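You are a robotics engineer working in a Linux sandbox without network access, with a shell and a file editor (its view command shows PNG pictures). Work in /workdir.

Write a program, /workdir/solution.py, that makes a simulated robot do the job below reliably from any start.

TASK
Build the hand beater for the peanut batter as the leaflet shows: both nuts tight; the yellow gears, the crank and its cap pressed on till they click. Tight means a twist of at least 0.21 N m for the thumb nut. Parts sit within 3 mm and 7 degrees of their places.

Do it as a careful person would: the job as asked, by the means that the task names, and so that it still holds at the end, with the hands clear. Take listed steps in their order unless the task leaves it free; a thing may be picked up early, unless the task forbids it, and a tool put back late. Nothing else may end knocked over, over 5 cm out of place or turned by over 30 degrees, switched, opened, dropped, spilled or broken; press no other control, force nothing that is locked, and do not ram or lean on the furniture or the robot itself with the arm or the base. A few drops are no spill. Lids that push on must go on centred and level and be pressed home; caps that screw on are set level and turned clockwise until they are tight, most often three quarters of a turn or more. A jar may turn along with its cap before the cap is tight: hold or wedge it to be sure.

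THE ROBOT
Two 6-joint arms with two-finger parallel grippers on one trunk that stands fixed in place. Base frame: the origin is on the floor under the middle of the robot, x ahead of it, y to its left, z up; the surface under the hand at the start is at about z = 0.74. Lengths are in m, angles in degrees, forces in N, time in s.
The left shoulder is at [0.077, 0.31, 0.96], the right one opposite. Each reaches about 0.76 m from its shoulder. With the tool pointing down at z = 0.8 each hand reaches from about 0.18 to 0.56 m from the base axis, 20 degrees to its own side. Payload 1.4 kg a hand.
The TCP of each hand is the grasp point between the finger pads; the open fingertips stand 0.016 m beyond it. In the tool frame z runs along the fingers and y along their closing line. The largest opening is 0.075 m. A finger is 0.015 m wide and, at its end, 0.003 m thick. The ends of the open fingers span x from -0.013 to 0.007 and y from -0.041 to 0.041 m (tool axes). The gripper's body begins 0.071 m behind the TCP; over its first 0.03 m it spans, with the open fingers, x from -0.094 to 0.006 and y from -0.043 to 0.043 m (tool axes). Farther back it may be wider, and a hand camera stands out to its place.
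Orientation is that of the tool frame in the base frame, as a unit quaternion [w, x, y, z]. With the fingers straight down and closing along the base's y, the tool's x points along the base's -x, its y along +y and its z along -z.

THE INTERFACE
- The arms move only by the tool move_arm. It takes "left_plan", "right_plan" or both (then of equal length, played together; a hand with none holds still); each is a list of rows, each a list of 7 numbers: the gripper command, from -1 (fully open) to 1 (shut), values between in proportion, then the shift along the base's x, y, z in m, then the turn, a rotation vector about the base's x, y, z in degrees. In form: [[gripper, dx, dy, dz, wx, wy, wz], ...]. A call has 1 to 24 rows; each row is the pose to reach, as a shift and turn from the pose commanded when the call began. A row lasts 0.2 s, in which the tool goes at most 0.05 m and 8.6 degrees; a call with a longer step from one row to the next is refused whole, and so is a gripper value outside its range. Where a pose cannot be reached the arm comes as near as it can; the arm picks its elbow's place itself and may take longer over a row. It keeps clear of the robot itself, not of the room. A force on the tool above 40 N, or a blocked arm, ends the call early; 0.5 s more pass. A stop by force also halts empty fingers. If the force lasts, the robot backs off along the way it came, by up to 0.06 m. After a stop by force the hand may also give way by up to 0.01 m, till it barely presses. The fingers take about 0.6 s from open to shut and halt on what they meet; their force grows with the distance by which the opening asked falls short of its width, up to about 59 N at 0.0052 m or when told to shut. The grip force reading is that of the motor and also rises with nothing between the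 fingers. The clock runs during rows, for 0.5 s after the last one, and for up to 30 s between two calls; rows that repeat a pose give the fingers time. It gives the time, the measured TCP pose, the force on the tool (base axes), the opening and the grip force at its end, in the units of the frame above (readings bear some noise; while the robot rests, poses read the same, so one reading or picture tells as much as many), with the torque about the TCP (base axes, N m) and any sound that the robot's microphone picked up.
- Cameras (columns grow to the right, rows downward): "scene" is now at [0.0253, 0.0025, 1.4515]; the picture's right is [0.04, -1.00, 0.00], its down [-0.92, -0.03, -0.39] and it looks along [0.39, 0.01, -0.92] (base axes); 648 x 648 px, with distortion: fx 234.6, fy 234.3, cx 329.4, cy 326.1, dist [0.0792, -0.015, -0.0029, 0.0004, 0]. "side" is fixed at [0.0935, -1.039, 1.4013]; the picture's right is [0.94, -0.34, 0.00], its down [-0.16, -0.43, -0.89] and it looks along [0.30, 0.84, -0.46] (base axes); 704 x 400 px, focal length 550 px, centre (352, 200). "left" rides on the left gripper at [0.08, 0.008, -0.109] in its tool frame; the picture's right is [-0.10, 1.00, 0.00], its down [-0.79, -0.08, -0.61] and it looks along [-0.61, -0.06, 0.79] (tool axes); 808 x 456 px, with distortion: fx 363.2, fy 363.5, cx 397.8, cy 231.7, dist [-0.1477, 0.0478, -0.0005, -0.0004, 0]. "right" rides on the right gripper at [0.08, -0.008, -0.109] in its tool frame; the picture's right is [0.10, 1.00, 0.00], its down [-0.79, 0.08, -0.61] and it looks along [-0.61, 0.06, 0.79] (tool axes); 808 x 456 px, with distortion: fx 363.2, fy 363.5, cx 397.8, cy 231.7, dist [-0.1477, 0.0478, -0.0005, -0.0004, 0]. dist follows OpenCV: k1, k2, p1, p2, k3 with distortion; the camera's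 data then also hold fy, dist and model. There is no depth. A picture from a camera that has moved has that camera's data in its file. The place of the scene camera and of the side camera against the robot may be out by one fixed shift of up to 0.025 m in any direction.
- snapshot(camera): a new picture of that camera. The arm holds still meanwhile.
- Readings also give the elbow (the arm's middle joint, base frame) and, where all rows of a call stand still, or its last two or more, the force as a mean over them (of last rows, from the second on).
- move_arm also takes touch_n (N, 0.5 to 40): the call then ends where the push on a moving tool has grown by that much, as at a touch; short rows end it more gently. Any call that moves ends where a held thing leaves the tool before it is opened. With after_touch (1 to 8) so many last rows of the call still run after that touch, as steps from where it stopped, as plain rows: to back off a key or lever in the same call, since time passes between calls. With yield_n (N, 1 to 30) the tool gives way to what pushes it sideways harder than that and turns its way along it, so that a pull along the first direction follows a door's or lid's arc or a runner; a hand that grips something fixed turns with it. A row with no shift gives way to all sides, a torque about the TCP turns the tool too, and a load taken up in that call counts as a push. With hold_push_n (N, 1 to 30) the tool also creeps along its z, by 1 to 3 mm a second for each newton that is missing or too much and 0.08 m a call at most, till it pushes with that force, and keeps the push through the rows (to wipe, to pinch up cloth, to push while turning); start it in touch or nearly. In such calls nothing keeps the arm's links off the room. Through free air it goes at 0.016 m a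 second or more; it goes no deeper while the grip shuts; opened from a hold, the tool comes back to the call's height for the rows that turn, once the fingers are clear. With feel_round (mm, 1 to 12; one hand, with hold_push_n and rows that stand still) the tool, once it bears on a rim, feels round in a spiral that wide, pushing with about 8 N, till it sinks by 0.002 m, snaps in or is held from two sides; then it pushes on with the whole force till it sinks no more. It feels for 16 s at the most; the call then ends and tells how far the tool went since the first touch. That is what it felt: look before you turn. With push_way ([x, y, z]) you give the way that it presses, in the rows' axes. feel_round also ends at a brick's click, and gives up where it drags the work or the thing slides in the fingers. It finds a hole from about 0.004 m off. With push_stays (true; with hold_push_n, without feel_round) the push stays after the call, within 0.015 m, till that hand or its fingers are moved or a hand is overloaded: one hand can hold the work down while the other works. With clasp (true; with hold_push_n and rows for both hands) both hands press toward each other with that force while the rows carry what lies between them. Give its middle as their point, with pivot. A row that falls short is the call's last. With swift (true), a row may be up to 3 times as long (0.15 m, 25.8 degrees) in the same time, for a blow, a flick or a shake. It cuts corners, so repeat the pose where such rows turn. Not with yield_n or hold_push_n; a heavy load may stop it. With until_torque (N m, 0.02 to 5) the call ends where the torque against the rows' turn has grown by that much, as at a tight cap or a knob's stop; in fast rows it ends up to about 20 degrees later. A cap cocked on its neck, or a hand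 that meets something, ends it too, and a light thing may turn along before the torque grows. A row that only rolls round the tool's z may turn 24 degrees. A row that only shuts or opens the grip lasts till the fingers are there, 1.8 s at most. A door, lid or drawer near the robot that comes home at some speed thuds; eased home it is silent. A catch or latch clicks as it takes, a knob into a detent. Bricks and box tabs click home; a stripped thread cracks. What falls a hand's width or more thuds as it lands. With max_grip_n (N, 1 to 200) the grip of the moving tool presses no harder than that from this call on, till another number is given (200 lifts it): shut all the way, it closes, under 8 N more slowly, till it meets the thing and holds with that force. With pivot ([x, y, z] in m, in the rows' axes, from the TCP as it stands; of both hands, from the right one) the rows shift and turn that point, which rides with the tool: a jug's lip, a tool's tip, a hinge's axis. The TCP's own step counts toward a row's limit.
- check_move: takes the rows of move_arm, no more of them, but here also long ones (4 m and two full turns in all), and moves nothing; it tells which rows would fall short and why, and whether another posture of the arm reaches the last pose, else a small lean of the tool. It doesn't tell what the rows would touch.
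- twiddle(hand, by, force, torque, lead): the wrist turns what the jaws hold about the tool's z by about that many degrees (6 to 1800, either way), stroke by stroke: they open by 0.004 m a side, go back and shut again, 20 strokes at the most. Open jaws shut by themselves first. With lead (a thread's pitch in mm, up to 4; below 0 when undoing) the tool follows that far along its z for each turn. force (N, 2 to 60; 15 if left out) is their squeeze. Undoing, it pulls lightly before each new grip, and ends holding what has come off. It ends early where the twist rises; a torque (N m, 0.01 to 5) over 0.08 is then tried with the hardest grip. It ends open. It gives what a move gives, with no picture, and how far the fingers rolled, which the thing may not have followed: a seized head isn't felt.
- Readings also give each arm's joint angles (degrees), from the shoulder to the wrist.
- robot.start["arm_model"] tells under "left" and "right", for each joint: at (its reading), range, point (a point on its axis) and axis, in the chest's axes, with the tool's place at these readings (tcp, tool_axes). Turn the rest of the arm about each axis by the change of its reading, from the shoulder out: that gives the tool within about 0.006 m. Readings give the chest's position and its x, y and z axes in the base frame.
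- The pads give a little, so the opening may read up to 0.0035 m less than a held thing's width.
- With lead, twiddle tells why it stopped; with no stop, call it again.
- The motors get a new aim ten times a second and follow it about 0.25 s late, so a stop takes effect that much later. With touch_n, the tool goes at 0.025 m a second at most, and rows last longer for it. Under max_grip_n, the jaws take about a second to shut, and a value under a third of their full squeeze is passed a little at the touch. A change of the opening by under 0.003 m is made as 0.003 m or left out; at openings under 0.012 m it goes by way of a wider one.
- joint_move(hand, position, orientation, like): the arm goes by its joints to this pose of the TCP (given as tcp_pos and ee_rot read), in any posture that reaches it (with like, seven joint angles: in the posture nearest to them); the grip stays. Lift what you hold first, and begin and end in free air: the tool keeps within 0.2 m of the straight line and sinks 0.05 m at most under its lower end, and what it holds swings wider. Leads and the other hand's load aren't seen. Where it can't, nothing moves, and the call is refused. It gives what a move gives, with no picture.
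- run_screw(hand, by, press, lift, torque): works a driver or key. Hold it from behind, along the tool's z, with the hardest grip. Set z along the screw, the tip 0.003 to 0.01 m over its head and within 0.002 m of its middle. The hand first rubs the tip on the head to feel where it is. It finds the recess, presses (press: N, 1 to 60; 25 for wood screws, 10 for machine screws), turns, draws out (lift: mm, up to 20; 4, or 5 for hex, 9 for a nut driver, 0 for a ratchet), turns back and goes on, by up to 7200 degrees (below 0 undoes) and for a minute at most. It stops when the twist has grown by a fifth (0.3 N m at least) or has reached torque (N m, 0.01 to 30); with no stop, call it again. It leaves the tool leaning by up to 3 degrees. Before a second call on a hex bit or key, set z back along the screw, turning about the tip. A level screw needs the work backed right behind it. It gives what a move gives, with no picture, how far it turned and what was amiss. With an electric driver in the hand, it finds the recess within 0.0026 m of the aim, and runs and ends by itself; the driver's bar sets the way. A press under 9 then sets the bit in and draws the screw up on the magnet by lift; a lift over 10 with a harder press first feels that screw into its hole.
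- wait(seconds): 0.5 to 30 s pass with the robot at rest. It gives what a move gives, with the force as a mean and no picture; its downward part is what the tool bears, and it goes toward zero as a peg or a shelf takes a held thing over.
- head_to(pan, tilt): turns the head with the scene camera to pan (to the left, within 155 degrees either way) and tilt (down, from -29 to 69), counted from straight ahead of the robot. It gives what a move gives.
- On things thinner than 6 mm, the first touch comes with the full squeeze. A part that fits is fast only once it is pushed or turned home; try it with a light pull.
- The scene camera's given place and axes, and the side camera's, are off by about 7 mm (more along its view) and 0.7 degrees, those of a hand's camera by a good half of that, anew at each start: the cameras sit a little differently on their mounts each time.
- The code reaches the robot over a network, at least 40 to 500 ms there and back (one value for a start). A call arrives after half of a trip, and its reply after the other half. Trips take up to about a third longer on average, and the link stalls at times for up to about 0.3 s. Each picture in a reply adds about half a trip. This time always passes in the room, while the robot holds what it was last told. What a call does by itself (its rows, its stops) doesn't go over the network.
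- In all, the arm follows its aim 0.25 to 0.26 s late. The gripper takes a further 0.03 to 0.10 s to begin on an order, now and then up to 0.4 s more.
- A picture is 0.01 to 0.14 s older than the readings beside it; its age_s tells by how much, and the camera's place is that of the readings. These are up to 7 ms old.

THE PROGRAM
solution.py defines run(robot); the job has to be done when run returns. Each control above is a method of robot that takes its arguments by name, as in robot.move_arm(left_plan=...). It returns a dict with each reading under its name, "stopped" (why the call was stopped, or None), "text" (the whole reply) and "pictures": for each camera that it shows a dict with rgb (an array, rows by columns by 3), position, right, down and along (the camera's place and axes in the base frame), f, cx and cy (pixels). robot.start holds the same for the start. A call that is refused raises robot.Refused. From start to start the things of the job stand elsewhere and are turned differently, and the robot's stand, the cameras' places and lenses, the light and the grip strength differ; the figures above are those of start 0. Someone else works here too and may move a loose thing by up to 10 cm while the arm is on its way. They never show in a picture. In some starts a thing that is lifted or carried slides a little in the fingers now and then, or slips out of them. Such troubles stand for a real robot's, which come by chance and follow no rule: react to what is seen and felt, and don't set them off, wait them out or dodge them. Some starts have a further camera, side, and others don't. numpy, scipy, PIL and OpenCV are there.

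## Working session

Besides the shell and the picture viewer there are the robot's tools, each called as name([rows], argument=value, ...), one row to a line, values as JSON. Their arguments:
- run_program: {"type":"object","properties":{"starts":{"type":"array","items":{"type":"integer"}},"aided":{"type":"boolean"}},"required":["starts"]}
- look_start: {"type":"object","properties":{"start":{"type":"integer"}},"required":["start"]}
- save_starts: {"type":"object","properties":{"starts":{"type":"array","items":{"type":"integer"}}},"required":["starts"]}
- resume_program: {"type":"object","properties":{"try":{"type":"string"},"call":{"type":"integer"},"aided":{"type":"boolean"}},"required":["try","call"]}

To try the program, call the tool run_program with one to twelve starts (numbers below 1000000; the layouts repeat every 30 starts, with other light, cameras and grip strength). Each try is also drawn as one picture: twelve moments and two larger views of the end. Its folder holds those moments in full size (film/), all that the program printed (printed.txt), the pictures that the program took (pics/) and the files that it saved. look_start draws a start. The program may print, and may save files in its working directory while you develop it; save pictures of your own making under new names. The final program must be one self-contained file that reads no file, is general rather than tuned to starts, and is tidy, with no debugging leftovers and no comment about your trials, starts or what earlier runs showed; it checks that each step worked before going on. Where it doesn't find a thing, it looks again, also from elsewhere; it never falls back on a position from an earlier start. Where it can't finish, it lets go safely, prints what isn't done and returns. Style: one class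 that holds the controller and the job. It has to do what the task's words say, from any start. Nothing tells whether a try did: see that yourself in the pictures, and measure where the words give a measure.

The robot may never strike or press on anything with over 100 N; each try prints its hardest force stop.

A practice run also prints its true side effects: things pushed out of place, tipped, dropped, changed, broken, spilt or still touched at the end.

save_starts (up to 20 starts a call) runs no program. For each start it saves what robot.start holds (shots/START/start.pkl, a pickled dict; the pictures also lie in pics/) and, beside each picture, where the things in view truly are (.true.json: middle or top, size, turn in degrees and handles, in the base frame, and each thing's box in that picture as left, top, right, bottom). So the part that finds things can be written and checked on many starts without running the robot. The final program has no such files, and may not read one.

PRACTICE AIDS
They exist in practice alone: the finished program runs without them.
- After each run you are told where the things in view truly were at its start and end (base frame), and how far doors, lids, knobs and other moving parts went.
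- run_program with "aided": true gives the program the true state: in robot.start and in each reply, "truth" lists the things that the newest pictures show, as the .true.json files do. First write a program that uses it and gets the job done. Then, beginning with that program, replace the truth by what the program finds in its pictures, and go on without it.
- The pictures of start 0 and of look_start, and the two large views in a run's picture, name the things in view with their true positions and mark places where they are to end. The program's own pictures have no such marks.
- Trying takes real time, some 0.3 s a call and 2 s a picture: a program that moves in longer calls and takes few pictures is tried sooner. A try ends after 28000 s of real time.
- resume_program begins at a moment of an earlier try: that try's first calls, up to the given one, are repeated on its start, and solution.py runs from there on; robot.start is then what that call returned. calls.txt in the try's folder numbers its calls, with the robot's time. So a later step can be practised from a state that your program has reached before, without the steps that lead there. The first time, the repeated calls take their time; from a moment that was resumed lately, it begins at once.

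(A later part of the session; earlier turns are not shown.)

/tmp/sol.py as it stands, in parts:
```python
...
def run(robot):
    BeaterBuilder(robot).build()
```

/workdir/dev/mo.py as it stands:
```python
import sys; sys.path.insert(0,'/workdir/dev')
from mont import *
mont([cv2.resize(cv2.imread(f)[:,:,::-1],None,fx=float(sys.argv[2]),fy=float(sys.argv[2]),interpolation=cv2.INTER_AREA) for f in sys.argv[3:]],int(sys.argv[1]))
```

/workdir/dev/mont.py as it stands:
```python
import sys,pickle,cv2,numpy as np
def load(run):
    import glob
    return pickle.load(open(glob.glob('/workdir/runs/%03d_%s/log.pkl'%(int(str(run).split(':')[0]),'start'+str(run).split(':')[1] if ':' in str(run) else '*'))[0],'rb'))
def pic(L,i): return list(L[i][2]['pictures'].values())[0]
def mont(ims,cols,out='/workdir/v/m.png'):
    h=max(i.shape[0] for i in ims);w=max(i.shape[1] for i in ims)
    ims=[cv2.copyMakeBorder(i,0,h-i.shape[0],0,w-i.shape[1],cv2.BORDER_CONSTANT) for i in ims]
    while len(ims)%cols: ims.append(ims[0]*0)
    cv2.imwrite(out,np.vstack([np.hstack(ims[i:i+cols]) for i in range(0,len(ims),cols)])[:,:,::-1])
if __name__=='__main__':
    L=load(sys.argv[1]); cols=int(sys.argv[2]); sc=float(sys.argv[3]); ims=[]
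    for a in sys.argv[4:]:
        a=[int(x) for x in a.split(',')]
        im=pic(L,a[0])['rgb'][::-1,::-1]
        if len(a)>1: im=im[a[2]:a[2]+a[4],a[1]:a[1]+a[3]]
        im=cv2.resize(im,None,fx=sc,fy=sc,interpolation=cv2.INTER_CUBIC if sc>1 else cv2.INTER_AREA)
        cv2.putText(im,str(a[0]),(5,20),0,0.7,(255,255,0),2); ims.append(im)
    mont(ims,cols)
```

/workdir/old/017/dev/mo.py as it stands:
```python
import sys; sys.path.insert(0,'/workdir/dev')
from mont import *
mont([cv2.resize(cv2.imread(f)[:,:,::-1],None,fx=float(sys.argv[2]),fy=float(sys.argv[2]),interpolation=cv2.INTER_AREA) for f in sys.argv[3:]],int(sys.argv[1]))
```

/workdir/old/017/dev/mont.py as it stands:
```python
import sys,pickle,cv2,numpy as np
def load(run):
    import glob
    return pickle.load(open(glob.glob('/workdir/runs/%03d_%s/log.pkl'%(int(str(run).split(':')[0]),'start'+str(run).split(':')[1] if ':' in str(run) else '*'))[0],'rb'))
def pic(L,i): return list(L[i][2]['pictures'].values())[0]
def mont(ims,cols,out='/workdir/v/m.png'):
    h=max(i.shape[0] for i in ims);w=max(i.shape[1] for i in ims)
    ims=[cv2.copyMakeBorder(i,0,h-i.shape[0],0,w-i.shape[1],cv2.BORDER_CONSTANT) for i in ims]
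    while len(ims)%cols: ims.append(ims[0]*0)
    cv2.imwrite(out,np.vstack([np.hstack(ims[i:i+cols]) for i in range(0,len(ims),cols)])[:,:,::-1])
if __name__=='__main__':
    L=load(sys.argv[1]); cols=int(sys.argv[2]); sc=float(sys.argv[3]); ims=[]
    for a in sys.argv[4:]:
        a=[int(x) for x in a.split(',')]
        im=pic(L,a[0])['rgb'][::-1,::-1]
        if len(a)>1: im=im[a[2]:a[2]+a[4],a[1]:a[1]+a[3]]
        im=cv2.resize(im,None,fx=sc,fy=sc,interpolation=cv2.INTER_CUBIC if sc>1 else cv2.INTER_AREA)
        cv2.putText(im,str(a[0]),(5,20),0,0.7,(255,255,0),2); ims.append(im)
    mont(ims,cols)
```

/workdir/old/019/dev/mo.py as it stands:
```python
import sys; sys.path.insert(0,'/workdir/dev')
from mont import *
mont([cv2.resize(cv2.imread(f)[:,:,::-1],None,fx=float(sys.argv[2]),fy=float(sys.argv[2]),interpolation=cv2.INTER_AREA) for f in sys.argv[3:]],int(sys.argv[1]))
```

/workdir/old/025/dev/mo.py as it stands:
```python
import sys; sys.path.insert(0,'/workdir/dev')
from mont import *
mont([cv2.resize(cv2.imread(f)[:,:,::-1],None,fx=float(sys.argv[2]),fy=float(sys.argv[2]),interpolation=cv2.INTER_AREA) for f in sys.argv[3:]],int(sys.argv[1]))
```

run_program(starts=[450,453,454,455,456,457,458,459,460,461,462,463])

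```text
start 450: the program ran to its end; ended at 1033 s after 575 calls; force stops 0; side effects: none; picture: runs/046_start450/film.png
truly, at the start (base frame, m): beater stand middle [0.506, 0.018, 0.808], turned -82.0 degrees; beater bowl middle [0.412, 0.319, 0.778], turned -89.0 degrees; gear deck middle [0.608, -0.248, 0.771], turned -91.0 degrees; spacer sleeve middle [0.508, 0.215, 0.781], turned -89.0 degrees; beater whisk middle [0.598, 0.281, 0.795], turned -89.0 degrees; spacer sleeve middle [0.448, 0.215, 0.781], turned -89.0 degrees; beater whisk middle [0.598, 0.216, 0.795], turned -89.0 degrees; large gear middle [0.465, -0.182, 0.778], turned -91.0 degrees; gear bridge middle [0.533, -0.247, 0.767], turned -91.0 degrees; small gear middle [0.391, -0.171, 0.758], turned -91.0 degrees; thumb nut middle [0.389, -0.311, 0.755], turned -91.0 degrees; small gear middle [0.39, -0.241, 0.758], turned -91.0 degrees; thumb nut middle [0.388, -0.371, 0.755], turned -91.0 degrees; beater crank middle [0.464, -0.29, 0.767], turned -91.0 degrees; hub cap middle [0.463, -0.372, 0.755], turned -91.0 degrees; gear tray middle [0.499, -0.267, 0.749], turned -91.0 degrees
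truly, at the end (base frame, m): beater stand middle [0.505, 0.018, 0.808], turned -83.0 degrees; beater bowl middle [0.505, 0.019, 0.782], turned -134.0 degrees; gear deck middle [0.505, 0.017, 0.831], turned -83.0 degrees; spacer sleeve middle [0.495, 0.098, 0.785], turned -149.0 degrees; beater whisk middle [0.509, -0.02, 0.805], turned -119.0 degrees; spacer sleeve middle [0.515, -0.061, 0.785], turned -116.0 degrees; beater whisk middle [0.5, 0.054, 0.805], turned -88.0 degrees; large gear middle [0.505, 0.017, 0.857], turned -84.0 degrees; gear bridge middle [0.506, 0.018, 0.845], turned -83.0 degrees; small gear middle [0.509, -0.02, 0.846], turned -81.0 degrees; thumb nut middle [0.516, -0.061, 0.871], turned -92.0 degrees; small gear middle [0.5, 0.054, 0.846], turned -52.0 degrees; thumb nut middle [0.495, 0.097, 0.871], turned -29.0 degrees; beater crank middle [0.508, -0.007, 0.894], turned -82.0 degrees; hub cap middle [0.505, 0.016, 0.901], turned -46.0 degrees; whisk tray middle [0.487, 0.315, 0.778], turned -90.0 degrees
The beater is built.

start 453: the program ran to its end; ended at 1247 s after 583 calls; force stops 0; side effects: none; picture: runs/046_start453/film.png
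truly, at the start (base frame, m): beater stand middle [0.459, 0.072, 0.808], turned -91.0 degrees; beater bowl middle [0.376, 0.357, 0.778], turned -90.0 degrees; gear deck middle [0.56, -0.198, 0.771], turned -90.0 degrees; spacer sleeve middle [0.471, 0.253, 0.781], turned -90.0 degrees; beater whisk middle [0.561, 0.318, 0.795], turned -90.0 degrees; spacer sleeve middle [0.411, 0.252, 0.781], turned -90.0 degrees; beater whisk middle [0.561, 0.253, 0.795], turned -90.0 degrees; large gear middle [0.417, -0.134, 0.778], turned -90.0 degrees; gear bridge middle [0.485, -0.198, 0.767], turned -90.0 degrees; small gear middle [0.342, -0.124, 0.758], turned -90.0 degrees; thumb nut middle [0.343, -0.264, 0.755], turned -90.0 degrees; small gear middle [0.342, -0.194, 0.758], turned -90.0 degrees; thumb nut middle [0.343, -0.324, 0.755], turned -90.0 degrees; beater crank middle [0.418, -0.242, 0.767], turned -90.0 degrees; hub cap middle [0.418, -0.324, 0.755], turned -90.0 degrees; gear tray middle [0.452, -0.219, 0.749], turned -90.0 degrees
truly, at the end (base frame, m): beater stand middle [0.459, 0.071, 0.808], turned -91.0 degrees; beater bowl middle [0.459, 0.071, 0.782], turned -135.0 degrees; gear deck middle [0.458, 0.071, 0.831], turned -91.0 degrees; spacer sleeve middle [0.461, 0.151, 0.785], turned -165.0 degrees; beater whisk middle [0.459, 0.109, 0.805], turned -120.0 degrees; spacer sleeve middle [0.457, -0.008, 0.785], turned -165.0 degrees; beater whisk middle [0.457, 0.034, 0.805], turned -120.0 degrees; large gear middle [0.459, 0.07, 0.857], turned -75.0 degrees; gear bridge middle [0.459, 0.071, 0.845], turned -91.0 degrees; small gear middle [0.459, 0.109, 0.846], turned -61.0 degrees; thumb nut middle [0.46, 0.151, 0.871], turned -74.0 degrees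; small gear middle [0.457, 0.034, 0.846], turned -61.0 degrees; thumb nut middle [0.457, -0.009, 0.871], turned -91.0 degrees; beater crank middle [0.458, 0.047, 0.894], turned -92.0 degrees; hub cap middle [0.459, 0.07, 0.901], turned -45.0 degrees; whisk tray middle [0.451, 0.353, 0.778], turned -90.0 degrees
Setback: the nut is no longer where it was seen
The beater is built.

start 454: the program ran to its end; ended at 1086 s after 602 calls; force stops 0; side effects: none; picture: runs/046_start454/film.png
truly, at the start (base frame, m): beater stand middle [0.463, 0.064, 0.808], turned -81.0 degrees; beater bowl middle [0.366, 0.388, 0.778], turned -93.0 degrees; gear deck middle [0.561, -0.197, 0.771], turned -90.0 degrees; spacer sleeve middle [0.456, 0.279, 0.781], turned -93.0 degrees; beater whisk middle [0.549, 0.34, 0.795], turned -93.0 degrees; spacer sleeve middle [0.396, 0.282, 0.781], turned -93.0 degrees; beater whisk middle [0.545, 0.275, 0.795], turned -93.0 degrees; large gear middle [0.418, -0.132, 0.778], turned -90.0 degrees; gear bridge middle [0.486, -0.197, 0.767], turned -90.0 degrees; small gear middle [0.343, -0.122, 0.758], turned -90.0 degrees; thumb nut middle [0.343, -0.262, 0.755], turned -90.0 degrees; small gear middle [0.343, -0.192, 0.758], turned -90.0 degrees; thumb nut middle [0.343, -0.322, 0.755], turned -90.0 degrees; beater crank middle [0.418, -0.241, 0.767], turned -90.0 degrees; hub cap middle [0.418, -0.322, 0.755], turned -90.0 degrees; gear tray middle [0.453, -0.217, 0.749], turned -90.0 degrees
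truly, at the end (base frame, m): beater stand middle [0.462, 0.064, 0.808], turned -81.0 degrees; beater bowl middle [0.463, 0.065, 0.782], turned -137.0 degrees; gear deck middle [0.462, 0.063, 0.831], turned -82.0 degrees; spacer sleeve middle [0.45, 0.143, 0.785], turned -168.0 degrees; beater whisk middle [0.457, 0.1, 0.805], turned -113.0 degrees; spacer sleeve middle [0.474, -0.015, 0.785], turned -154.0 degrees; beater whisk middle [0.467, 0.027, 0.805], turned -89.0 degrees; large gear middle [0.462, 0.063, 0.857], turned -83.0 degrees; gear bridge middle [0.462, 0.063, 0.845], turned -82.0 degrees; small gear middle [0.467, 0.027, 0.846], turned -82.0 degrees; thumb nut middle [0.474, -0.015, 0.871], turned -89.0 degrees; small gear middle [0.457, 0.1, 0.846], turned -53.0 degrees; thumb nut middle [0.45, 0.143, 0.871], turned -73.0 degrees; beater crank middle [0.466, 0.04, 0.894], turned -81.0 degrees; hub cap middle [0.462, 0.062, 0.901], turned -45.0 degrees; whisk tray middle [0.44, 0.38, 0.778], turned -93.0 degrees
Setback: the nut is no longer where it was seen
The beater is built.

start 455: the program ran to its end; ended at 1183 s after 608 calls; force stops 0; side effects: none; picture: runs/046_start455/film.png
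truly, at the start (base frame, m): beater stand middle [0.498, 0.076, 0.808], turned -94.0 degrees; beater bowl middle [0.424, 0.391, 0.778], turned -89.0 degrees; gear deck middle [0.604, -0.206, 0.771], turned -93.0 degrees; spacer sleeve middle [0.521, 0.288, 0.781], turned -89.0 degrees; beater whisk middle [0.61, 0.355, 0.795], turned -89.0 degrees; spacer sleeve middle [0.461, 0.286, 0.781], turned -89.0 degrees; beater whisk middle [0.611, 0.29, 0.795], turned -89.0 degrees; large gear middle [0.465, -0.133, 0.778], turned -93.0 degrees; gear bridge middle [0.529, -0.202, 0.767], turned -93.0 degrees; small gear middle [0.391, -0.119, 0.758], turned -93.0 degrees; thumb nut middle [0.383, -0.258, 0.755], turned -93.0 degrees; small gear middle [0.387, -0.188, 0.758], turned -93.0 degrees; thumb nut middle [0.379, -0.318, 0.755], turned -93.0 degrees; beater crank middle [0.459, -0.241, 0.767], turned -93.0 degrees; hub cap middle [0.454, -0.323, 0.755], turned -93.0 degrees; whisk tray middle [0.499, 0.387, 0.778], turned -89.0 degrees
truly, at the end (base frame, m): beater stand middle [0.497, 0.075, 0.808], turned -95.0 degrees; beater bowl middle [0.497, 0.075, 0.782], turned -134.0 degrees; gear deck middle [0.497, 0.075, 0.831], turned -96.0 degrees; spacer sleeve middle [0.505, 0.155, 0.785], turned -105.0 degrees; beater whisk middle [0.493, 0.038, 0.805], turned -120.0 degrees; spacer sleeve middle [0.489, -0.004, 0.785], turned -165.0 degrees; beater whisk middle [0.501, 0.113, 0.805], turned -105.0 degrees; large gear middle [0.497, 0.075, 0.857], turned -97.0 degrees; gear bridge middle [0.497, 0.074, 0.845], turned -96.0 degrees; small gear middle [0.493, 0.038, 0.846], turned -64.0 degrees; thumb nut middle [0.489, -0.005, 0.871], turned -89.0 degrees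; small gear middle [0.501, 0.113, 0.846], turned -64.0 degrees; thumb nut middle [0.504, 0.155, 0.871], turned -77.0 degrees; beater crank middle [0.496, 0.051, 0.894], turned -94.0 degrees; hub cap middle [0.497, 0.074, 0.901], turned -34.0 degrees; gear tray middle [0.495, -0.22, 0.749], turned -93.0 degrees
The beater is built.

start 456: the program ran to its end; ended at 1216 s after 589 calls; force stops 0; side effects: none; picture: runs/046_start456/film.png
truly, at the start (base frame, m): beater stand middle [0.46, 0.095, 0.808], turned -84.0 degrees; beater bowl middle [0.372, 0.365, 0.778], turned -90.0 degrees; gear deck middle [0.555, -0.19, 0.771], turned -90.0 degrees; spacer sleeve middle [0.467, 0.26, 0.781], turned -90.0 degrees; beater whisk middle [0.557, 0.325, 0.795], turned -90.0 degrees; spacer sleeve middle [0.407, 0.26, 0.781], turned -90.0 degrees; beater whisk middle [0.557, 0.26, 0.795], turned -90.0 degrees; large gear middle [0.412, -0.125, 0.778], turned -90.0 degrees; gear bridge middle [0.48, -0.19, 0.767], turned -90.0 degrees; small gear middle [0.337, -0.115, 0.758], turned -90.0 degrees; thumb nut middle [0.337, -0.255, 0.755], turned -90.0 degrees; small gear middle [0.337, -0.185, 0.758], turned -90.0 degrees; thumb nut middle [0.337, -0.315, 0.755], turned -90.0 degrees; beater crank middle [0.412, -0.233, 0.767], turned -90.0 degrees; hub cap middle [0.412, -0.315, 0.755], turned -90.0 degrees; gear tray middle [0.447, -0.21, 0.749], turned -90.0 degrees
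truly, at the end (base frame, m): beater stand middle [0.459, 0.094, 0.808], turned -84.0 degrees; beater bowl middle [0.459, 0.095, 0.782], turned -119.0 degrees; gear deck middle [0.459, 0.094, 0.831], turned -84.0 degrees; spacer sleeve middle [0.451, 0.174, 0.785], turned -166.0 degrees; beater whisk middle [0.455, 0.132, 0.805], turned -107.0 degrees; spacer sleeve middle [0.467, 0.015, 0.785], turned -166.0 degrees; beater whisk middle [0.462, 0.057, 0.805], turned -121.0 degrees; large gear middle [0.459, 0.094, 0.857], turned -86.0 degrees; gear bridge middle [0.46, 0.094, 0.845], turned -84.0 degrees; small gear middle [0.455, 0.132, 0.846], turned -84.0 degrees; thumb nut middle [0.451, 0.174, 0.871], turned -79.0 degrees; small gear middle [0.462, 0.057, 0.846], turned -54.0 degrees; thumb nut middle [0.468, 0.015, 0.871], turned -76.0 degrees; beater crank middle [0.462, 0.07, 0.894], turned -84.0 degrees; hub cap middle [0.46, 0.093, 0.901], turned -45.0 degrees; whisk tray middle [0.447, 0.36, 0.778], turned -90.0 degrees
The beater is built.

start 457: the program ran to its end; ended at 1106 s after 601 calls; force stops 0; side effects: none; picture: runs/046_start457/film.png
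truly, at the start (base frame, m): beater stand middle [0.486, 0.039, 0.808], turned -91.0 degrees; beater bowl middle [0.423, 0.343, 0.778], turned -93.0 degrees; gear deck middle [0.603, -0.261, 0.771], turned -94.0 degrees; spacer sleeve middle [0.513, 0.234, 0.781], turned -93.0 degrees; beater whisk middle [0.606, 0.295, 0.795], turned -93.0 degrees; spacer sleeve middle [0.454, 0.237, 0.781], turned -93.0 degrees; beater whisk middle [0.603, 0.23, 0.795], turned -93.0 degrees; large gear middle [0.465, -0.187, 0.778], turned -94.0 degrees; gear bridge middle [0.528, -0.256, 0.767], turned -94.0 degrees; small gear middle [0.391, -0.171, 0.758], turned -94.0 degrees; thumb nut middle [0.381, -0.311, 0.755], turned -94.0 degrees; small gear middle [0.386, -0.241, 0.758], turned -94.0 degrees; thumb nut middle [0.377, -0.371, 0.755], turned -94.0 degrees; beater crank middle [0.457, -0.295, 0.767], turned -94.0 degrees; hub cap middle [0.452, -0.376, 0.755], turned -94.0 degrees; whisk tray middle [0.498, 0.335, 0.778], turned -93.0 degrees
truly, at the end (base frame, m): beater stand middle [0.486, 0.038, 0.808], turned -91.0 degrees; beater bowl middle [0.487, 0.039, 0.782], turned -137.0 degrees; gear deck middle [0.486, 0.038, 0.831], turned -91.0 degrees; spacer sleeve middle [0.488, 0.119, 0.785], turned -153.0 degrees; beater whisk middle [0.485, 0.001, 0.805], turned -80.0 degrees; spacer sleeve middle [0.484, -0.041, 0.785], turned -135.0 degrees; beater whisk middle [0.487, 0.076, 0.805], turned -122.0 degrees; large gear middle [0.486, 0.038, 0.857], turned -73.0 degrees; gear bridge middle [0.486, 0.038, 0.845], turned -91.0 degrees; small gear middle [0.485, 0.001, 0.846], turned -91.0 degrees; thumb nut middle [0.484, -0.042, 0.871], turned -95.0 degrees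; small gear middle [0.487, 0.076, 0.846], turned -58.0 degrees; thumb nut middle [0.488, 0.118, 0.871], turned -27.0 degrees; beater crank middle [0.485, 0.014, 0.894], turned -92.0 degrees; hub cap middle [0.486, 0.037, 0.901], turned -49.0 degrees; gear tray middle [0.494, -0.274, 0.749], turned -94.0 degrees
The beater is built.

start 458: the program ran to its end; ended at 1113 s after 617 calls; force stops 0; side effects: none; picture: runs/046_start458/film.png
truly, at the start (base frame, m): beater stand middle [0.467, 0.077, 0.808], turned -83.0 degrees; beater bowl middle [0.369, 0.346, 0.778], turned -90.0 degrees; gear deck middle [0.558, -0.201, 0.771], turned -92.0 degrees; spacer sleeve middle [0.464, 0.24, 0.781], turned -90.0 degrees; beater whisk middle [0.554, 0.305, 0.795], turned -90.0 degrees; spacer sleeve middle [0.404, 0.241, 0.781], turned -90.0 degrees; beater whisk middle [0.554, 0.24, 0.795], turned -90.0 degrees; large gear middle [0.417, -0.132, 0.778], turned -92.0 degrees; gear bridge middle [0.483, -0.199, 0.767], turned -92.0 degrees; small gear middle [0.342, -0.12, 0.758], turned -92.0 degrees; thumb nut middle [0.339, -0.26, 0.755], turned -92.0 degrees; small gear middle [0.34, -0.19, 0.758], turned -92.0 degrees; thumb nut middle [0.337, -0.32, 0.755], turned -92.0 degrees; beater crank middle [0.414, -0.241, 0.767], turned -92.0 degrees; hub cap middle [0.412, -0.322, 0.755], turned -92.0 degrees; whisk tray middle [0.444, 0.341, 0.778], turned -90.0 degrees
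truly, at the end (base frame, m): beater stand middle [0.466, 0.077, 0.808], turned -84.0 degrees; beater bowl middle [0.466, 0.077, 0.782], turned -120.0 degrees; gear deck middle [0.466, 0.077, 0.831], turned -84.0 degrees; spacer sleeve middle [0.458, 0.156, 0.785], turned -149.0 degrees; beater whisk middle [0.462, 0.114, 0.805], turned -117.0 degrees; spacer sleeve middle [0.475, -0.003, 0.785], turned -151.0 degrees; beater whisk middle [0.469, 0.04, 0.805], turned -115.0 degrees; large gear middle [0.466, 0.076, 0.857], turned -84.0 degrees; gear bridge middle [0.467, 0.076, 0.845], turned -84.0 degrees; small gear middle [0.469, 0.04, 0.846], turned -84.0 degrees; thumb nut middle [0.475, -0.003, 0.871], turned -88.0 degrees; small gear middle [0.462, 0.114, 0.846], turned -53.0 degrees; thumb nut middle [0.457, 0.156, 0.871], turned -74.0 degrees; beater crank middle [0.469, 0.053, 0.894], turned -83.0 degrees; hub cap middle [0.466, 0.076, 0.901], turned -47.0 degrees; whisk tray middle [0.444, 0.341, 0.778], turned -90.0 degrees
The beater is built.

start 459: the program ran to its end; ended at 1108 s after 590 calls; force stops 0; side effects: none; picture: runs/046_start459/film.png
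truly, at the start (base frame, m): beater stand middle [0.504, 0.038, 0.808], turned -81.0 degrees; beater bowl middle [0.422, 0.315, 0.778], turned -90.0 degrees; gear deck middle [0.605, -0.24, 0.771], turned -90.0 degrees; spacer sleeve middle [0.517, 0.21, 0.781], turned -90.0 degrees; beater whisk middle [0.607, 0.275, 0.795], turned -90.0 degrees; spacer sleeve middle [0.457, 0.21, 0.781], turned -90.0 degrees; beater whisk middle [0.607, 0.21, 0.795], turned -90.0 degrees; large gear middle [0.462, -0.175, 0.778], turned -90.0 degrees; gear bridge middle [0.53, -0.24, 0.767], turned -90.0 degrees; small gear middle [0.387, -0.165, 0.758], turned -90.0 degrees; thumb nut middle [0.387, -0.305, 0.755], turned -90.0 degrees; small gear middle [0.387, -0.235, 0.758], turned -90.0 degrees; thumb nut middle [0.387, -0.365, 0.755], turned -90.0 degrees; beater crank middle [0.462, -0.283, 0.767], turned -90.0 degrees; hub cap middle [0.462, -0.365, 0.755], turned -90.0 degrees; gear tray middle [0.497, -0.26, 0.749], turned -90.0 degrees
truly, at the end (base frame, m): beater stand middle [0.503, 0.037, 0.808], turned -81.0 degrees; beater bowl middle [0.503, 0.037, 0.782], turned -120.0 degrees; gear deck middle [0.503, 0.037, 0.831], turned -81.0 degrees; spacer sleeve middle [0.491, 0.117, 0.785], turned -145.0 degrees; beater whisk middle [0.509, 0.0, 0.805], turned -121.0 degrees; spacer sleeve middle [0.516, -0.041, 0.785], turned -134.0 degrees; beater whisk middle [0.497, 0.074, 0.805], turned -91.0 degrees; large gear middle [0.503, 0.036, 0.857], turned -84.0 degrees; gear bridge middle [0.504, 0.037, 0.845], turned -81.0 degrees; small gear middle [0.497, 0.074, 0.846], turned -51.0 degrees; thumb nut middle [0.491, 0.116, 0.871], turned -75.0 degrees; small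 gear middle [0.509, 0.0, 0.846], turned -80.0 degrees; thumb nut middle [0.516, -0.042, 0.871], turned -41.0 degrees; beater crank middle [0.506, 0.012, 0.894], turned -84.0 degrees; hub cap middle [0.503, 0.035, 0.901], turned -30.0 degrees; whisk tray middle [0.497, 0.31, 0.778], turned -90.0 degrees
The beater is built.

start 460: the program ran to its end; ended at 1152 s after 596 calls; force stops 0; side effects: none; picture: runs/046_start460/film.png
truly, at the start (base frame, m): beater stand middle [0.451, 0.059, 0.808], turned -90.0 degrees; beater bowl middle [0.372, 0.383, 0.778], turned -90.0 degrees; gear deck middle [0.558, -0.193, 0.771], turned -90.0 degrees; spacer sleeve middle [0.468, 0.279, 0.781], turned -90.0 degrees; beater whisk middle [0.557, 0.345, 0.795], turned -90.0 degrees; spacer sleeve middle [0.408, 0.279, 0.781], turned -90.0 degrees; beater whisk middle [0.558, 0.28, 0.795], turned -90.0 degrees; large gear middle [0.414, -0.129, 0.778], turned -90.0 degrees; gear bridge middle [0.483, -0.193, 0.767], turned -90.0 degrees; small gear middle [0.339, -0.119, 0.758], turned -90.0 degrees; thumb nut middle [0.34, -0.259, 0.755], turned -90.0 degrees; small gear middle [0.34, -0.189, 0.758], turned -90.0 degrees; thumb nut middle [0.341, -0.319, 0.755], turned -90.0 degrees; beater crank middle [0.415, -0.237, 0.767], turned -90.0 degrees; hub cap middle [0.416, -0.319, 0.755], turned -90.0 degrees; whisk tray middle [0.447, 0.379, 0.778], turned -90.0 degrees
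truly, at the end (base frame, m): beater stand middle [0.45, 0.059, 0.808], turned -90.0 degrees; beater bowl middle [0.451, 0.06, 0.782], turned -133.0 degrees; gear deck middle [0.45, 0.06, 0.831], turned -90.0 degrees; spacer sleeve middle [0.451, 0.14, 0.785], turned -164.0 degrees; beater whisk middle [0.45, 0.023, 0.805], turned -120.0 degrees; spacer sleeve middle [0.45, -0.02, 0.785], turned -164.0 degrees; beater whisk middle [0.451, 0.098, 0.805], turned -123.0 degrees; large gear middle [0.45, 0.059, 0.857], turned -70.0 degrees; gear bridge middle [0.451, 0.059, 0.845], turned -90.0 degrees; small gear middle [0.451, 0.098, 0.846], turned -61.0 degrees; thumb nut middle [0.451, 0.139, 0.871], turned -72.0 degrees; small gear middle [0.45, 0.023, 0.846], turned -60.0 degrees; thumb nut middle [0.45, -0.021, 0.871], turned -87.0 degrees; beater crank middle [0.451, 0.035, 0.894], turned -90.0 degrees; hub cap middle [0.45, 0.058, 0.901], turned -44.0 degrees; whisk tray middle [0.447, 0.379, 0.778], turned -90.0 degrees
Setback: the bridge is not in the fingers
The beater is built.

start 461: the program ran to its end; ended at 1235 s after 645 calls; force stops 0; side effects: none; picture: runs/046_start461/film.png
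truly, at the start (base frame, m): beater stand middle [0.488, 0.058, 0.808], turned -90.0 degrees; beater bowl middle [0.421, 0.383, 0.778], turned -89.0 degrees; gear deck middle [0.605, -0.19, 0.771], turned -90.0 degrees; spacer sleeve middle [0.517, 0.279, 0.781], turned -89.0 degrees; beater whisk middle [0.606, 0.346, 0.795], turned -89.0 degrees; spacer sleeve middle [0.457, 0.279, 0.781], turned -89.0 degrees; beater whisk middle [0.607, 0.281, 0.795], turned -89.0 degrees; large gear middle [0.462, -0.125, 0.778], turned -90.0 degrees; gear bridge middle [0.53, -0.19, 0.767], turned -90.0 degrees; small gear middle [0.387, -0.115, 0.758], turned -90.0 degrees; thumb nut middle [0.387, -0.255, 0.755], turned -90.0 degrees; small gear middle [0.387, -0.185, 0.758], turned -90.0 degrees; thumb nut middle [0.387, -0.315, 0.755], turned -90.0 degrees; beater crank middle [0.462, -0.233, 0.767], turned -90.0 degrees; hub cap middle [0.462, -0.315, 0.755], turned -90.0 degrees; whisk tray middle [0.496, 0.379, 0.778], turned -89.0 degrees
truly, at the end (base frame, m): beater stand middle [0.487, 0.058, 0.808], turned -90.0 degrees; beater bowl middle [0.488, 0.058, 0.782], turned -134.0 degrees; gear deck middle [0.487, 0.057, 0.831], turned -90.0 degrees; spacer sleeve middle [0.487, 0.138, 0.785], turned -164.0 degrees; beater whisk middle [0.486, 0.02, 0.805], turned -19.0 degrees; spacer sleeve middle [0.487, -0.022, 0.785], turned -149.0 degrees; beater whisk middle [0.487, 0.096, 0.805], turned -146.0 degrees; large gear middle [0.487, 0.057, 0.857], turned -71.0 degrees; gear bridge middle [0.487, 0.057, 0.845], turned -90.0 degrees; small gear middle [0.487, 0.096, 0.846], turned -91.0 degrees; thumb nut middle [0.487, -0.022, 0.871], turned -86.0 degrees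; small gear middle [0.486, 0.02, 0.846], turned -90.0 degrees; thumb nut middle [0.487, 0.138, 0.871], turned -74.0 degrees; beater crank middle [0.487, 0.033, 0.894], turned -90.0 degrees; hub cap middle [0.487, 0.056, 0.901], turned -46.0 degrees; whisk tray middle [0.495, 0.379, 0.778], turned -89.0 degrees
Setback: out of place: whisk
The beater is built.

start 462: the program ran to its end; ended at 1164 s after 637 calls; force stops 0; side effects: none; picture: runs/046_start462/film.png
truly, at the start (base frame, m): beater stand middle [0.491, 0.046, 0.808], turned -94.0 degrees; beater bowl middle [0.415, 0.321, 0.778], turned -85.0 degrees; gear deck middle [0.605, -0.24, 0.771], turned -90.0 degrees; spacer sleeve middle [0.518, 0.224, 0.781], turned -85.0 degrees; beater whisk middle [0.603, 0.296, 0.795], turned -85.0 degrees; spacer sleeve middle [0.458, 0.219, 0.781], turned -85.0 degrees; beater whisk middle [0.608, 0.231, 0.795], turned -85.0 degrees; large gear middle [0.462, -0.175, 0.778], turned -90.0 degrees; gear bridge middle [0.53, -0.24, 0.767], turned -90.0 degrees; small gear middle [0.387, -0.165, 0.758], turned -90.0 degrees; thumb nut middle [0.387, -0.305, 0.755], turned -90.0 degrees; small gear middle [0.387, -0.235, 0.758], turned -90.0 degrees; thumb nut middle [0.387, -0.365, 0.755], turned -90.0 degrees; beater crank middle [0.462, -0.283, 0.767], turned -90.0 degrees; hub cap middle [0.462, -0.365, 0.755], turned -90.0 degrees; gear tray middle [0.497, -0.26, 0.749], turned -90.0 degrees
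truly, at the end (base frame, m): beater stand middle [0.491, 0.046, 0.808], turned -94.0 degrees; beater bowl middle [0.492, 0.045, 0.782], turned -129.0 degrees; gear deck middle [0.491, 0.045, 0.831], turned -94.0 degrees; spacer sleeve middle [0.497, 0.125, 0.785], turned -145.0 degrees; beater whisk middle [0.487, 0.008, 0.805], turned -114.0 degrees; spacer sleeve middle [0.485, -0.034, 0.785], turned -130.0 degrees; beater whisk middle [0.493, 0.083, 0.805], turned -114.0 degrees; large gear middle [0.491, 0.045, 0.857], turned -56.0 degrees; gear bridge middle [0.492, 0.045, 0.845], turned -94.0 degrees; small gear middle [0.487, 0.008, 0.846], turned -65.0 degrees; thumb nut middle [0.485, -0.034, 0.871], turned -89.0 degrees; small gear middle [0.493, 0.083, 0.846], turned -64.0 degrees; thumb nut middle [0.497, 0.125, 0.871], turned -25.0 degrees; beater crank middle [0.489, 0.021, 0.894], turned -94.0 degrees; hub cap middle [0.491, 0.044, 0.901], turned -45.0 degrees; whisk tray middle [0.49, 0.322, 0.778], turned -85.0 degrees
The beater is built.

start 463: the program ran to its end; ended at 1307 s after 605 calls; force stops 0; side effects: none; picture: runs/046_start463/film.png
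truly, at the start (base frame, m): beater stand middle [0.478, 0.005, 0.808], turned -86.0 degrees; beater bowl middle [0.41, 0.33, 0.778], turned -86.0 degrees; gear deck middle [0.605, -0.24, 0.771], turned -90.0 degrees; spacer sleeve middle [0.512, 0.232, 0.781], turned -86.0 degrees; beater whisk middle [0.597, 0.303, 0.795], turned -86.0 degrees; spacer sleeve middle [0.452, 0.228, 0.781], turned -86.0 degrees; beater whisk middle [0.602, 0.238, 0.795], turned -86.0 degrees; large gear middle [0.462, -0.175, 0.778], turned -90.0 degrees; gear bridge middle [0.53, -0.24, 0.767], turned -90.0 degrees; small gear middle [0.387, -0.165, 0.758], turned -90.0 degrees; thumb nut middle [0.387, -0.305, 0.755], turned -90.0 degrees; small gear middle [0.387, -0.235, 0.758], turned -90.0 degrees; thumb nut middle [0.387, -0.365, 0.755], turned -90.0 degrees; beater crank middle [0.462, -0.283, 0.767], turned -90.0 degrees; hub cap middle [0.462, -0.365, 0.755], turned -90.0 degrees; whisk tray middle [0.485, 0.33, 0.778], turned -86.0 degrees
truly, at the end (base frame, m): beater stand middle [0.478, 0.004, 0.808], turned -87.0 degrees; beater bowl middle [0.476, 0.004, 0.782], turned -129.0 degrees; gear deck middle [0.477, 0.004, 0.831], turned -87.0 degrees; spacer sleeve middle [0.474, 0.084, 0.785], turned -145.0 degrees; beater whisk middle [0.479, -0.033, 0.805], turned -116.0 degrees; spacer sleeve middle [0.482, -0.076, 0.785], turned -148.0 degrees; beater whisk middle [0.475, 0.042, 0.805], turned -120.0 degrees; large gear middle [0.478, 0.004, 0.857], turned -68.0 degrees; gear bridge middle [0.478, 0.003, 0.845], turned -87.0 degrees; small gear middle [0.475, 0.042, 0.846], turned -57.0 degrees; thumb nut middle [0.473, 0.084, 0.871], turned -74.0 degrees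; small gear middle [0.479, -0.033, 0.846], turned -87.0 degrees; thumb nut middle [0.482, -0.076, 0.871], turned -41.0 degrees; beater crank middle [0.479, -0.02, 0.894], turned -86.0 degrees; hub cap middle [0.478, 0.003, 0.901], turned -60.0 degrees; whisk tray middle [0.485, 0.33, 0.778], turned -86.0 degrees
The beater is built.
```

```bash
cd /workdir; grep -B7 -A3 "bridge is not in" runs/043_start423/out.txt | cut -c1-330; python - <<'E'
for s in (453,454,460,461):
    L=open(f'/workdir/runs/046_start{s}/calls.txt').read().splitlines()
    t=''.join('S' if 'snapshot' in l else 'w' if 'wait' in l else 'm' for l in L)
    import re
    print(s,[m.start()+1 for m in re.finditer('SSS',t)])
    if s in(460,461): print(t[120:340])
E
ls runs/046_start460/film
```

```text
   #274 fit right 0.51/0.52 sta47 blu55 yel32 dec56 bow55 sle59 whi36
  >274 confirm 0.67 true-est [-4.2 -1.2 -0.4] yaw -90.0/-89 tilt 0 z [8 46] 
   #275 r 5r d[0.5 -1.5 -16.4 -0.0 -0.0 -0.3] z786.1 F[0 -1 0] T[0.04 0.02 -0.02] o46.0/0 lag[1.1 1.1 2.9 -0.2 -0.0 0.3] {'swift': False} 
   #276 fit right 0.48/0.50 sta49 tra8 blu55 yel30 dec42 bow56 sle57 whi46
  >276 confirm 0.59 true-est [-4.1 -1.1 -0.4] yaw -90.0/-89 tilt 0 z [8 46] 
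   #277 r 2r d[0.0 0.0 0.0 0.0 0.0 0.0] z785.9 F[-1 1 0] T[-0.07 0.07 -0.04] o27.6/54 lag[1.2 0.9 2.8 -0.3 -0.1 0.1]  
   #278 r 5r d[0.5 0.2 24.7 -0.0 0.0 0.0] z803.6 F[-1 -0 -0] T[0.01 0.00 0.00] o0.0/42 lag[0.0 0.0 0.0 0.0 0.0 0.0] {'swift': False} {'stopped': 'stopped in row 5 (right hand): the held thing left the tool; the commanded pose is now the measured one'}
Setback: the bridge is not in the fingers
== CK setback call 278 clock 583.7 pics 111
  > forget bridge true-est [-5.0 -2.8 -17.6] yaw -89.0/-89 tilt 0 z [8 46] 
   #279 l 13r d[-98.2 250.4 6.6 16.2 15.0 5.8] z979.7 F[-1 -2 -1] T[0.03 -0.07 0.02] o75.0/0 lag[0.9 -1.8 0.9 -0.2 -0.7 0.1] {'swift': False} 
453 [3, 8, 397, 402, 407]
454 [3, 8, 302, 307]
460 [3, 8, 124, 129, 287, 292]
SmmSSSmmSSSmSmSmmmSmmSmmSSmmmSSmmmmSSmSSmSmSmmSmmSmmSSmmSSmmmmmmmSSmSSmSmSmSmmSmmSSmmSSmmmmmmmmSSmSmSmmmmmSmmSmmSSmSSmmmmmmmmSSmSmSmmSmmSmmSSmmSSmmmmmSSmSmSmmSmmSmmmmSSSmmSSSmmSSmSmSmSmmSmmSSmmmSSmmmmSSmSmSmmmSmmSmmSSmSS
461 [3, 8]
mmmSSmmmmSSmSmSmmSmmSmmSSmmSSmmmmmmSSmmmSSmSSmSmSmmSmmSmmSSmmSSmmmmSSmmmmmSSmmmmmmmSSmmmmmmmSSmSSmmSmSmmmmmSmmmSmmSSmmSSmmmSSmmmmmmSSmSSmSmSmmSmmSmmSSmSSmmmmmmmmmSSmSmSmSmmSmmSSmSSmmmmmmmmSSmSmSmSmmSmmSSmSSmmmmSSmSmSmSmm
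00_0s.png
01_53s.png
02_100s.png
03_141s.png
04_203s.png
05_303s.png
06_418s.png
07_598s.png
08_708s.png
09_833s.png
10_1032s.png
11_1152s.png
```

View /workdir/runs/046_start460/film.png

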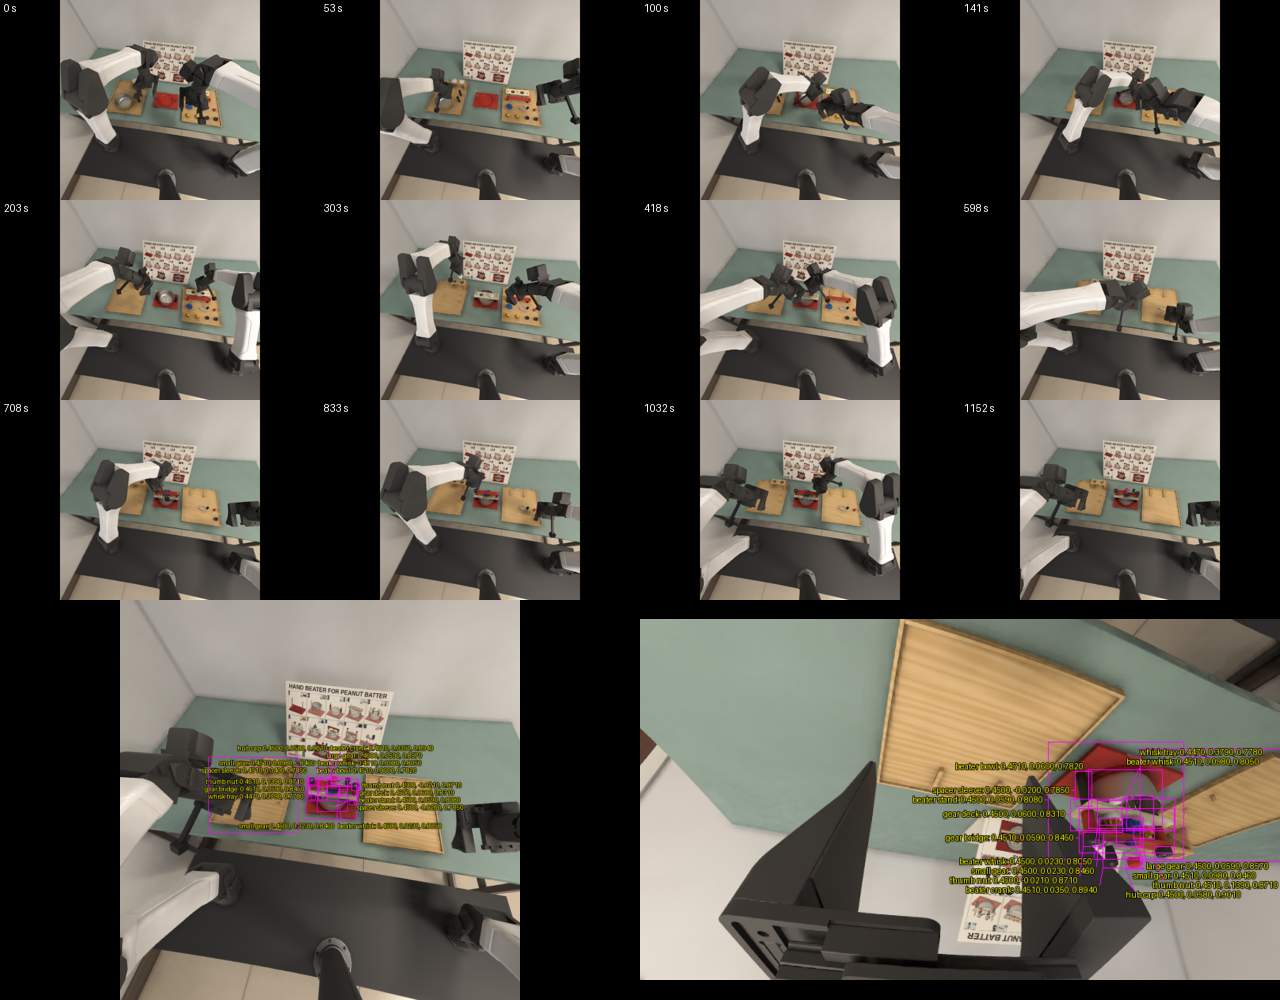

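```bash
cd /workdir; python - <<'E'
import glob,os,subprocess
def pics(s):
    L=open(f'/workdir/runs/046_start{s}/calls.txt').read().splitlines()
    P=[p for p in sorted(glob.glob(f'/workdir/runs/046_start{s}/pics/*.png')) if '/000_' not in p]
    return list(zip([i+1 for i,l in enumerate(L) if 'snapshot' in l],P))
def pick(s,n,cam,after): 
    c=[(i,p) for i,p in pics(s) if cam in p and (i>=n if after else i<=n)]; r=c[0] if after else c[-1]; print(s,r); return r[1]
F=[pick(460,283,'right',0),pick(460,287,'right',1),pick(453,396,'right',0),pick(453,397,'right',1),pick(454,301,'right',0),pick(454,302,'right',1),pick(461,208,'left',1),pick(461,215,'left',1)]
subprocess.run(['python','dev/mo.py','2','0.8',*F])
E
```

```text
460 (282, '/workdir/runs/046_start460/pics/320_right.png')
460 (289, '/workdir/runs/046_start460/pics/328_right.png')
453 (394, '/workdir/runs/046_start453/pics/441_right.png')
453 (399, '/workdir/runs/046_start453/pics/446_right.png')
454 (299, '/workdir/runs/046_start454/pics/338_right.png')
454 (304, '/workdir/runs/046_start454/pics/343_right.png')
461 (213, '/workdir/runs/046_start461/pics/247_left.png')
461 (216, '/workdir/runs/046_start461/pics/250_left.png')
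```

View /workdir/v/m.png

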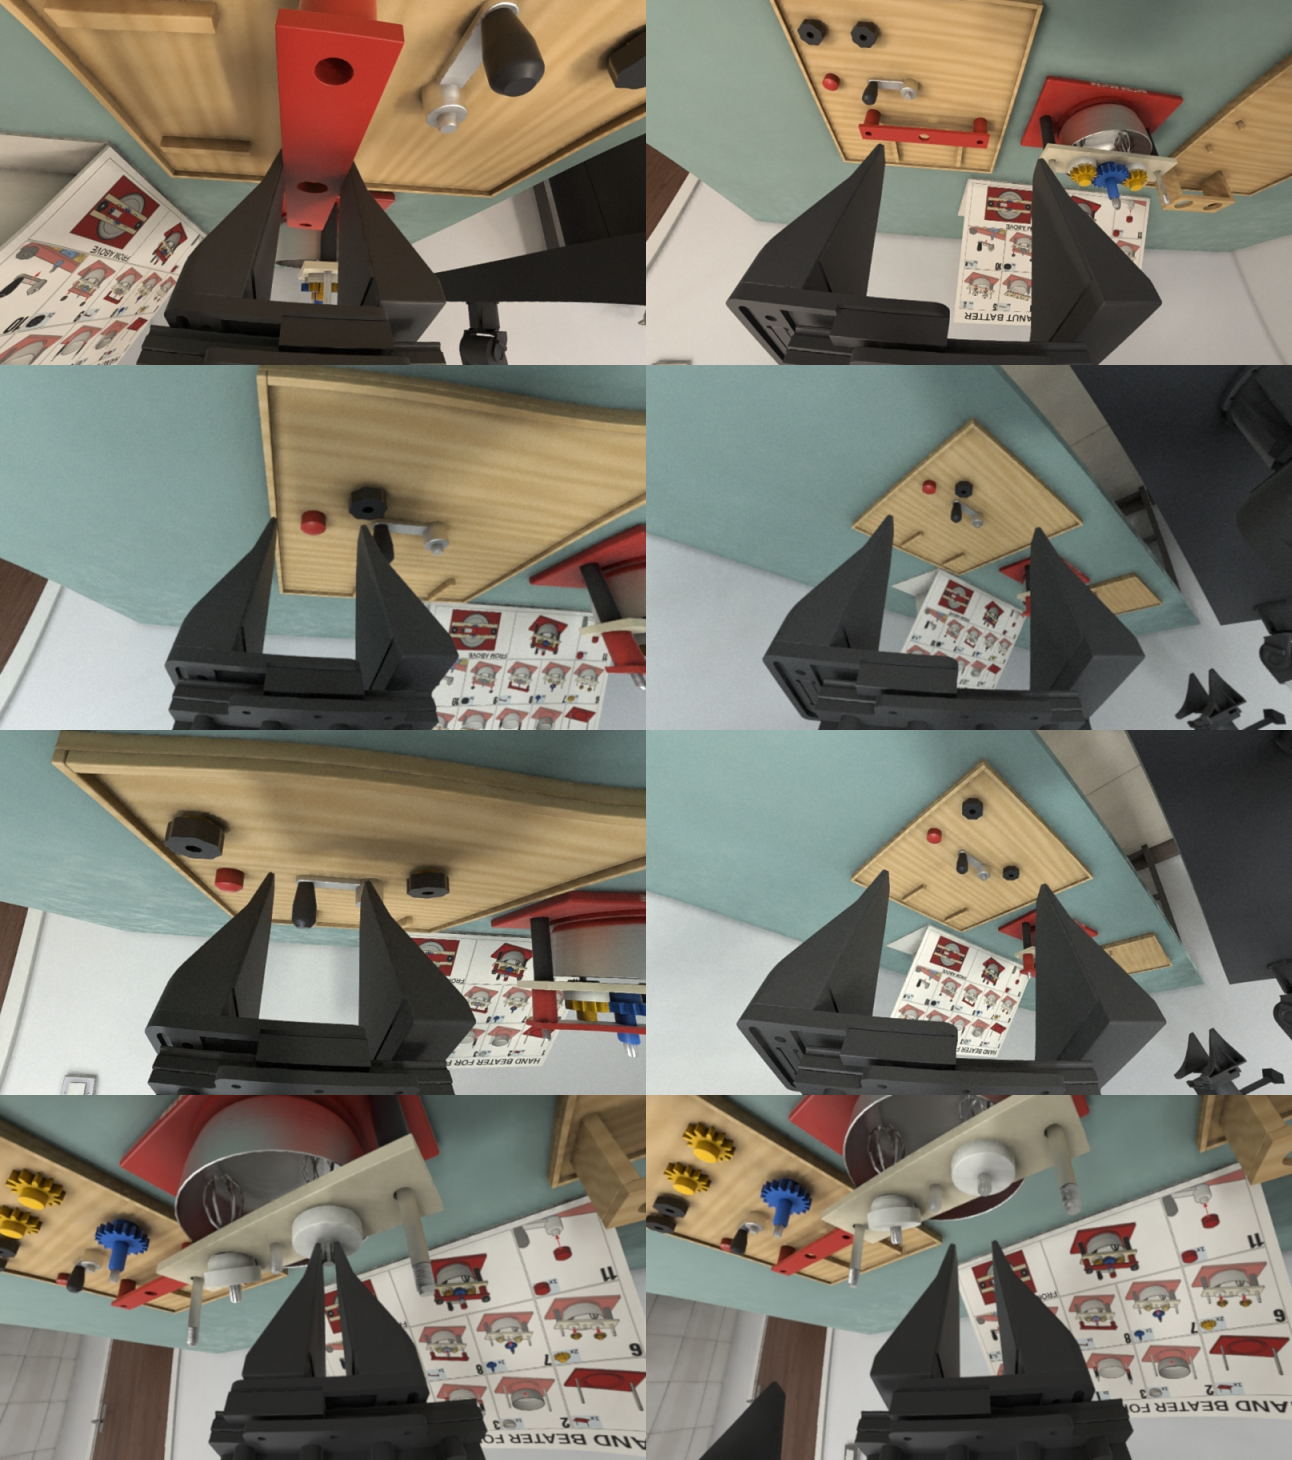

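```bash
cd /workdir && cmp solution.py old/046/solution.py && echo same && python -m py_compile solution.py && echo compiles && wc -l solution.py && grep -n "^class \|^def \|^import \|^from " solution.py && grep -n -i "open(\|truth\|\.pkl\|imwrite\|\.save(" solution.py | head
```

```text
same
compiles
1539 solution.py
7:from functools import cache, partial
8:from itertools import cycle, product
9:from types import SimpleNamespace as Rec
11:import cv2
12:import numpy as np
13:from scipy.linalg import block_diag
14:from scipy.spatial import ConvexHull
15:from scipy.spatial.distance import cdist
16:from scipy.spatial.transform import Rotation
27:def rot(vector):
31:def rotvec(matrix):
35:def pose(place=(0, 0, 0), turn=None):
43:def level(place, yaw=0.0):
47:def yaw_of(matrix):
51:def tilt_of(matrix):
55:def toppled(matrix):
59:def upright(matrix):
63:def wrap(angle, period=2 * np.pi):
67:def snapped(angle, phase, period):
72:def apply(matrix, points):
76:def shifted(matrix, shift):
80:def nudged(matrix, step):
85:def gap(goal, matrix):
90:def between(poses, shift, turn):
100:def tool_pose(place, heading, lean, roll=0.0):
105:def heading_of(tool):
109:def lever(arm):
116:def spread(millimetres, degrees):
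122:def lathe(profile, x=0.0, y=0.0, sides=32):
128:def rod(radius, low, high, x=0.0, y=0.0, sides=32):
132:def prism(corners, low, high):
136:def box(x0, x1, y0, y1, low, high):
140:def slab(half_x, half_y, high, radius):
147:def around(points, count):
151:def teeth(count, flank, low, high):
155:def solid(paint, points, *holes):
178:def passage(piece, eye, rays):
188:def cast(placed, eye, rays):
214:def clearance(ones, others, most=0.03):
232:def project(view, camera, points):
243:def rays_through(view, camera, pixels):
250:def inside(view, pixels, margin):
254:def sample(image, pixels):
259:def ramp(value, zero, one):
263:def likeness(rgb):
280:def make_view(picture):
291:def outline(view, camera, placed, wanted, beside=1.5):
327:def find_edges(view, line, reach, count=4):
351:def match(line, moved, blur):
359:def covered(view, camera, placed):
366:def stencil(placed, there, margin):
377:def search(view, camera, placed, height, period, known):
421:def kit_shapes():
464:def gripper_shapes(side):
491:def arm_model(start, name):
500:def bearing(hand, place):
505:def forward(arm, joints):
517:def inverse(arm, goal):
540:def error_basis(arm, joints):
552:def skeleton(arm, tool):
561:def kind(rest=8, period=0, seats=(), entry=0, hold=(0, 0, 0), width=0, flats=0, lift=15, play=5,
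572:def fallen(lies, holds, width, tips):
615:def tipped(pieces, turn):
621:def grip_pose(spec, place, side, heading, lean, roll=0.0):
627:class BeaterBuilder:
1538:def run(robot):
```

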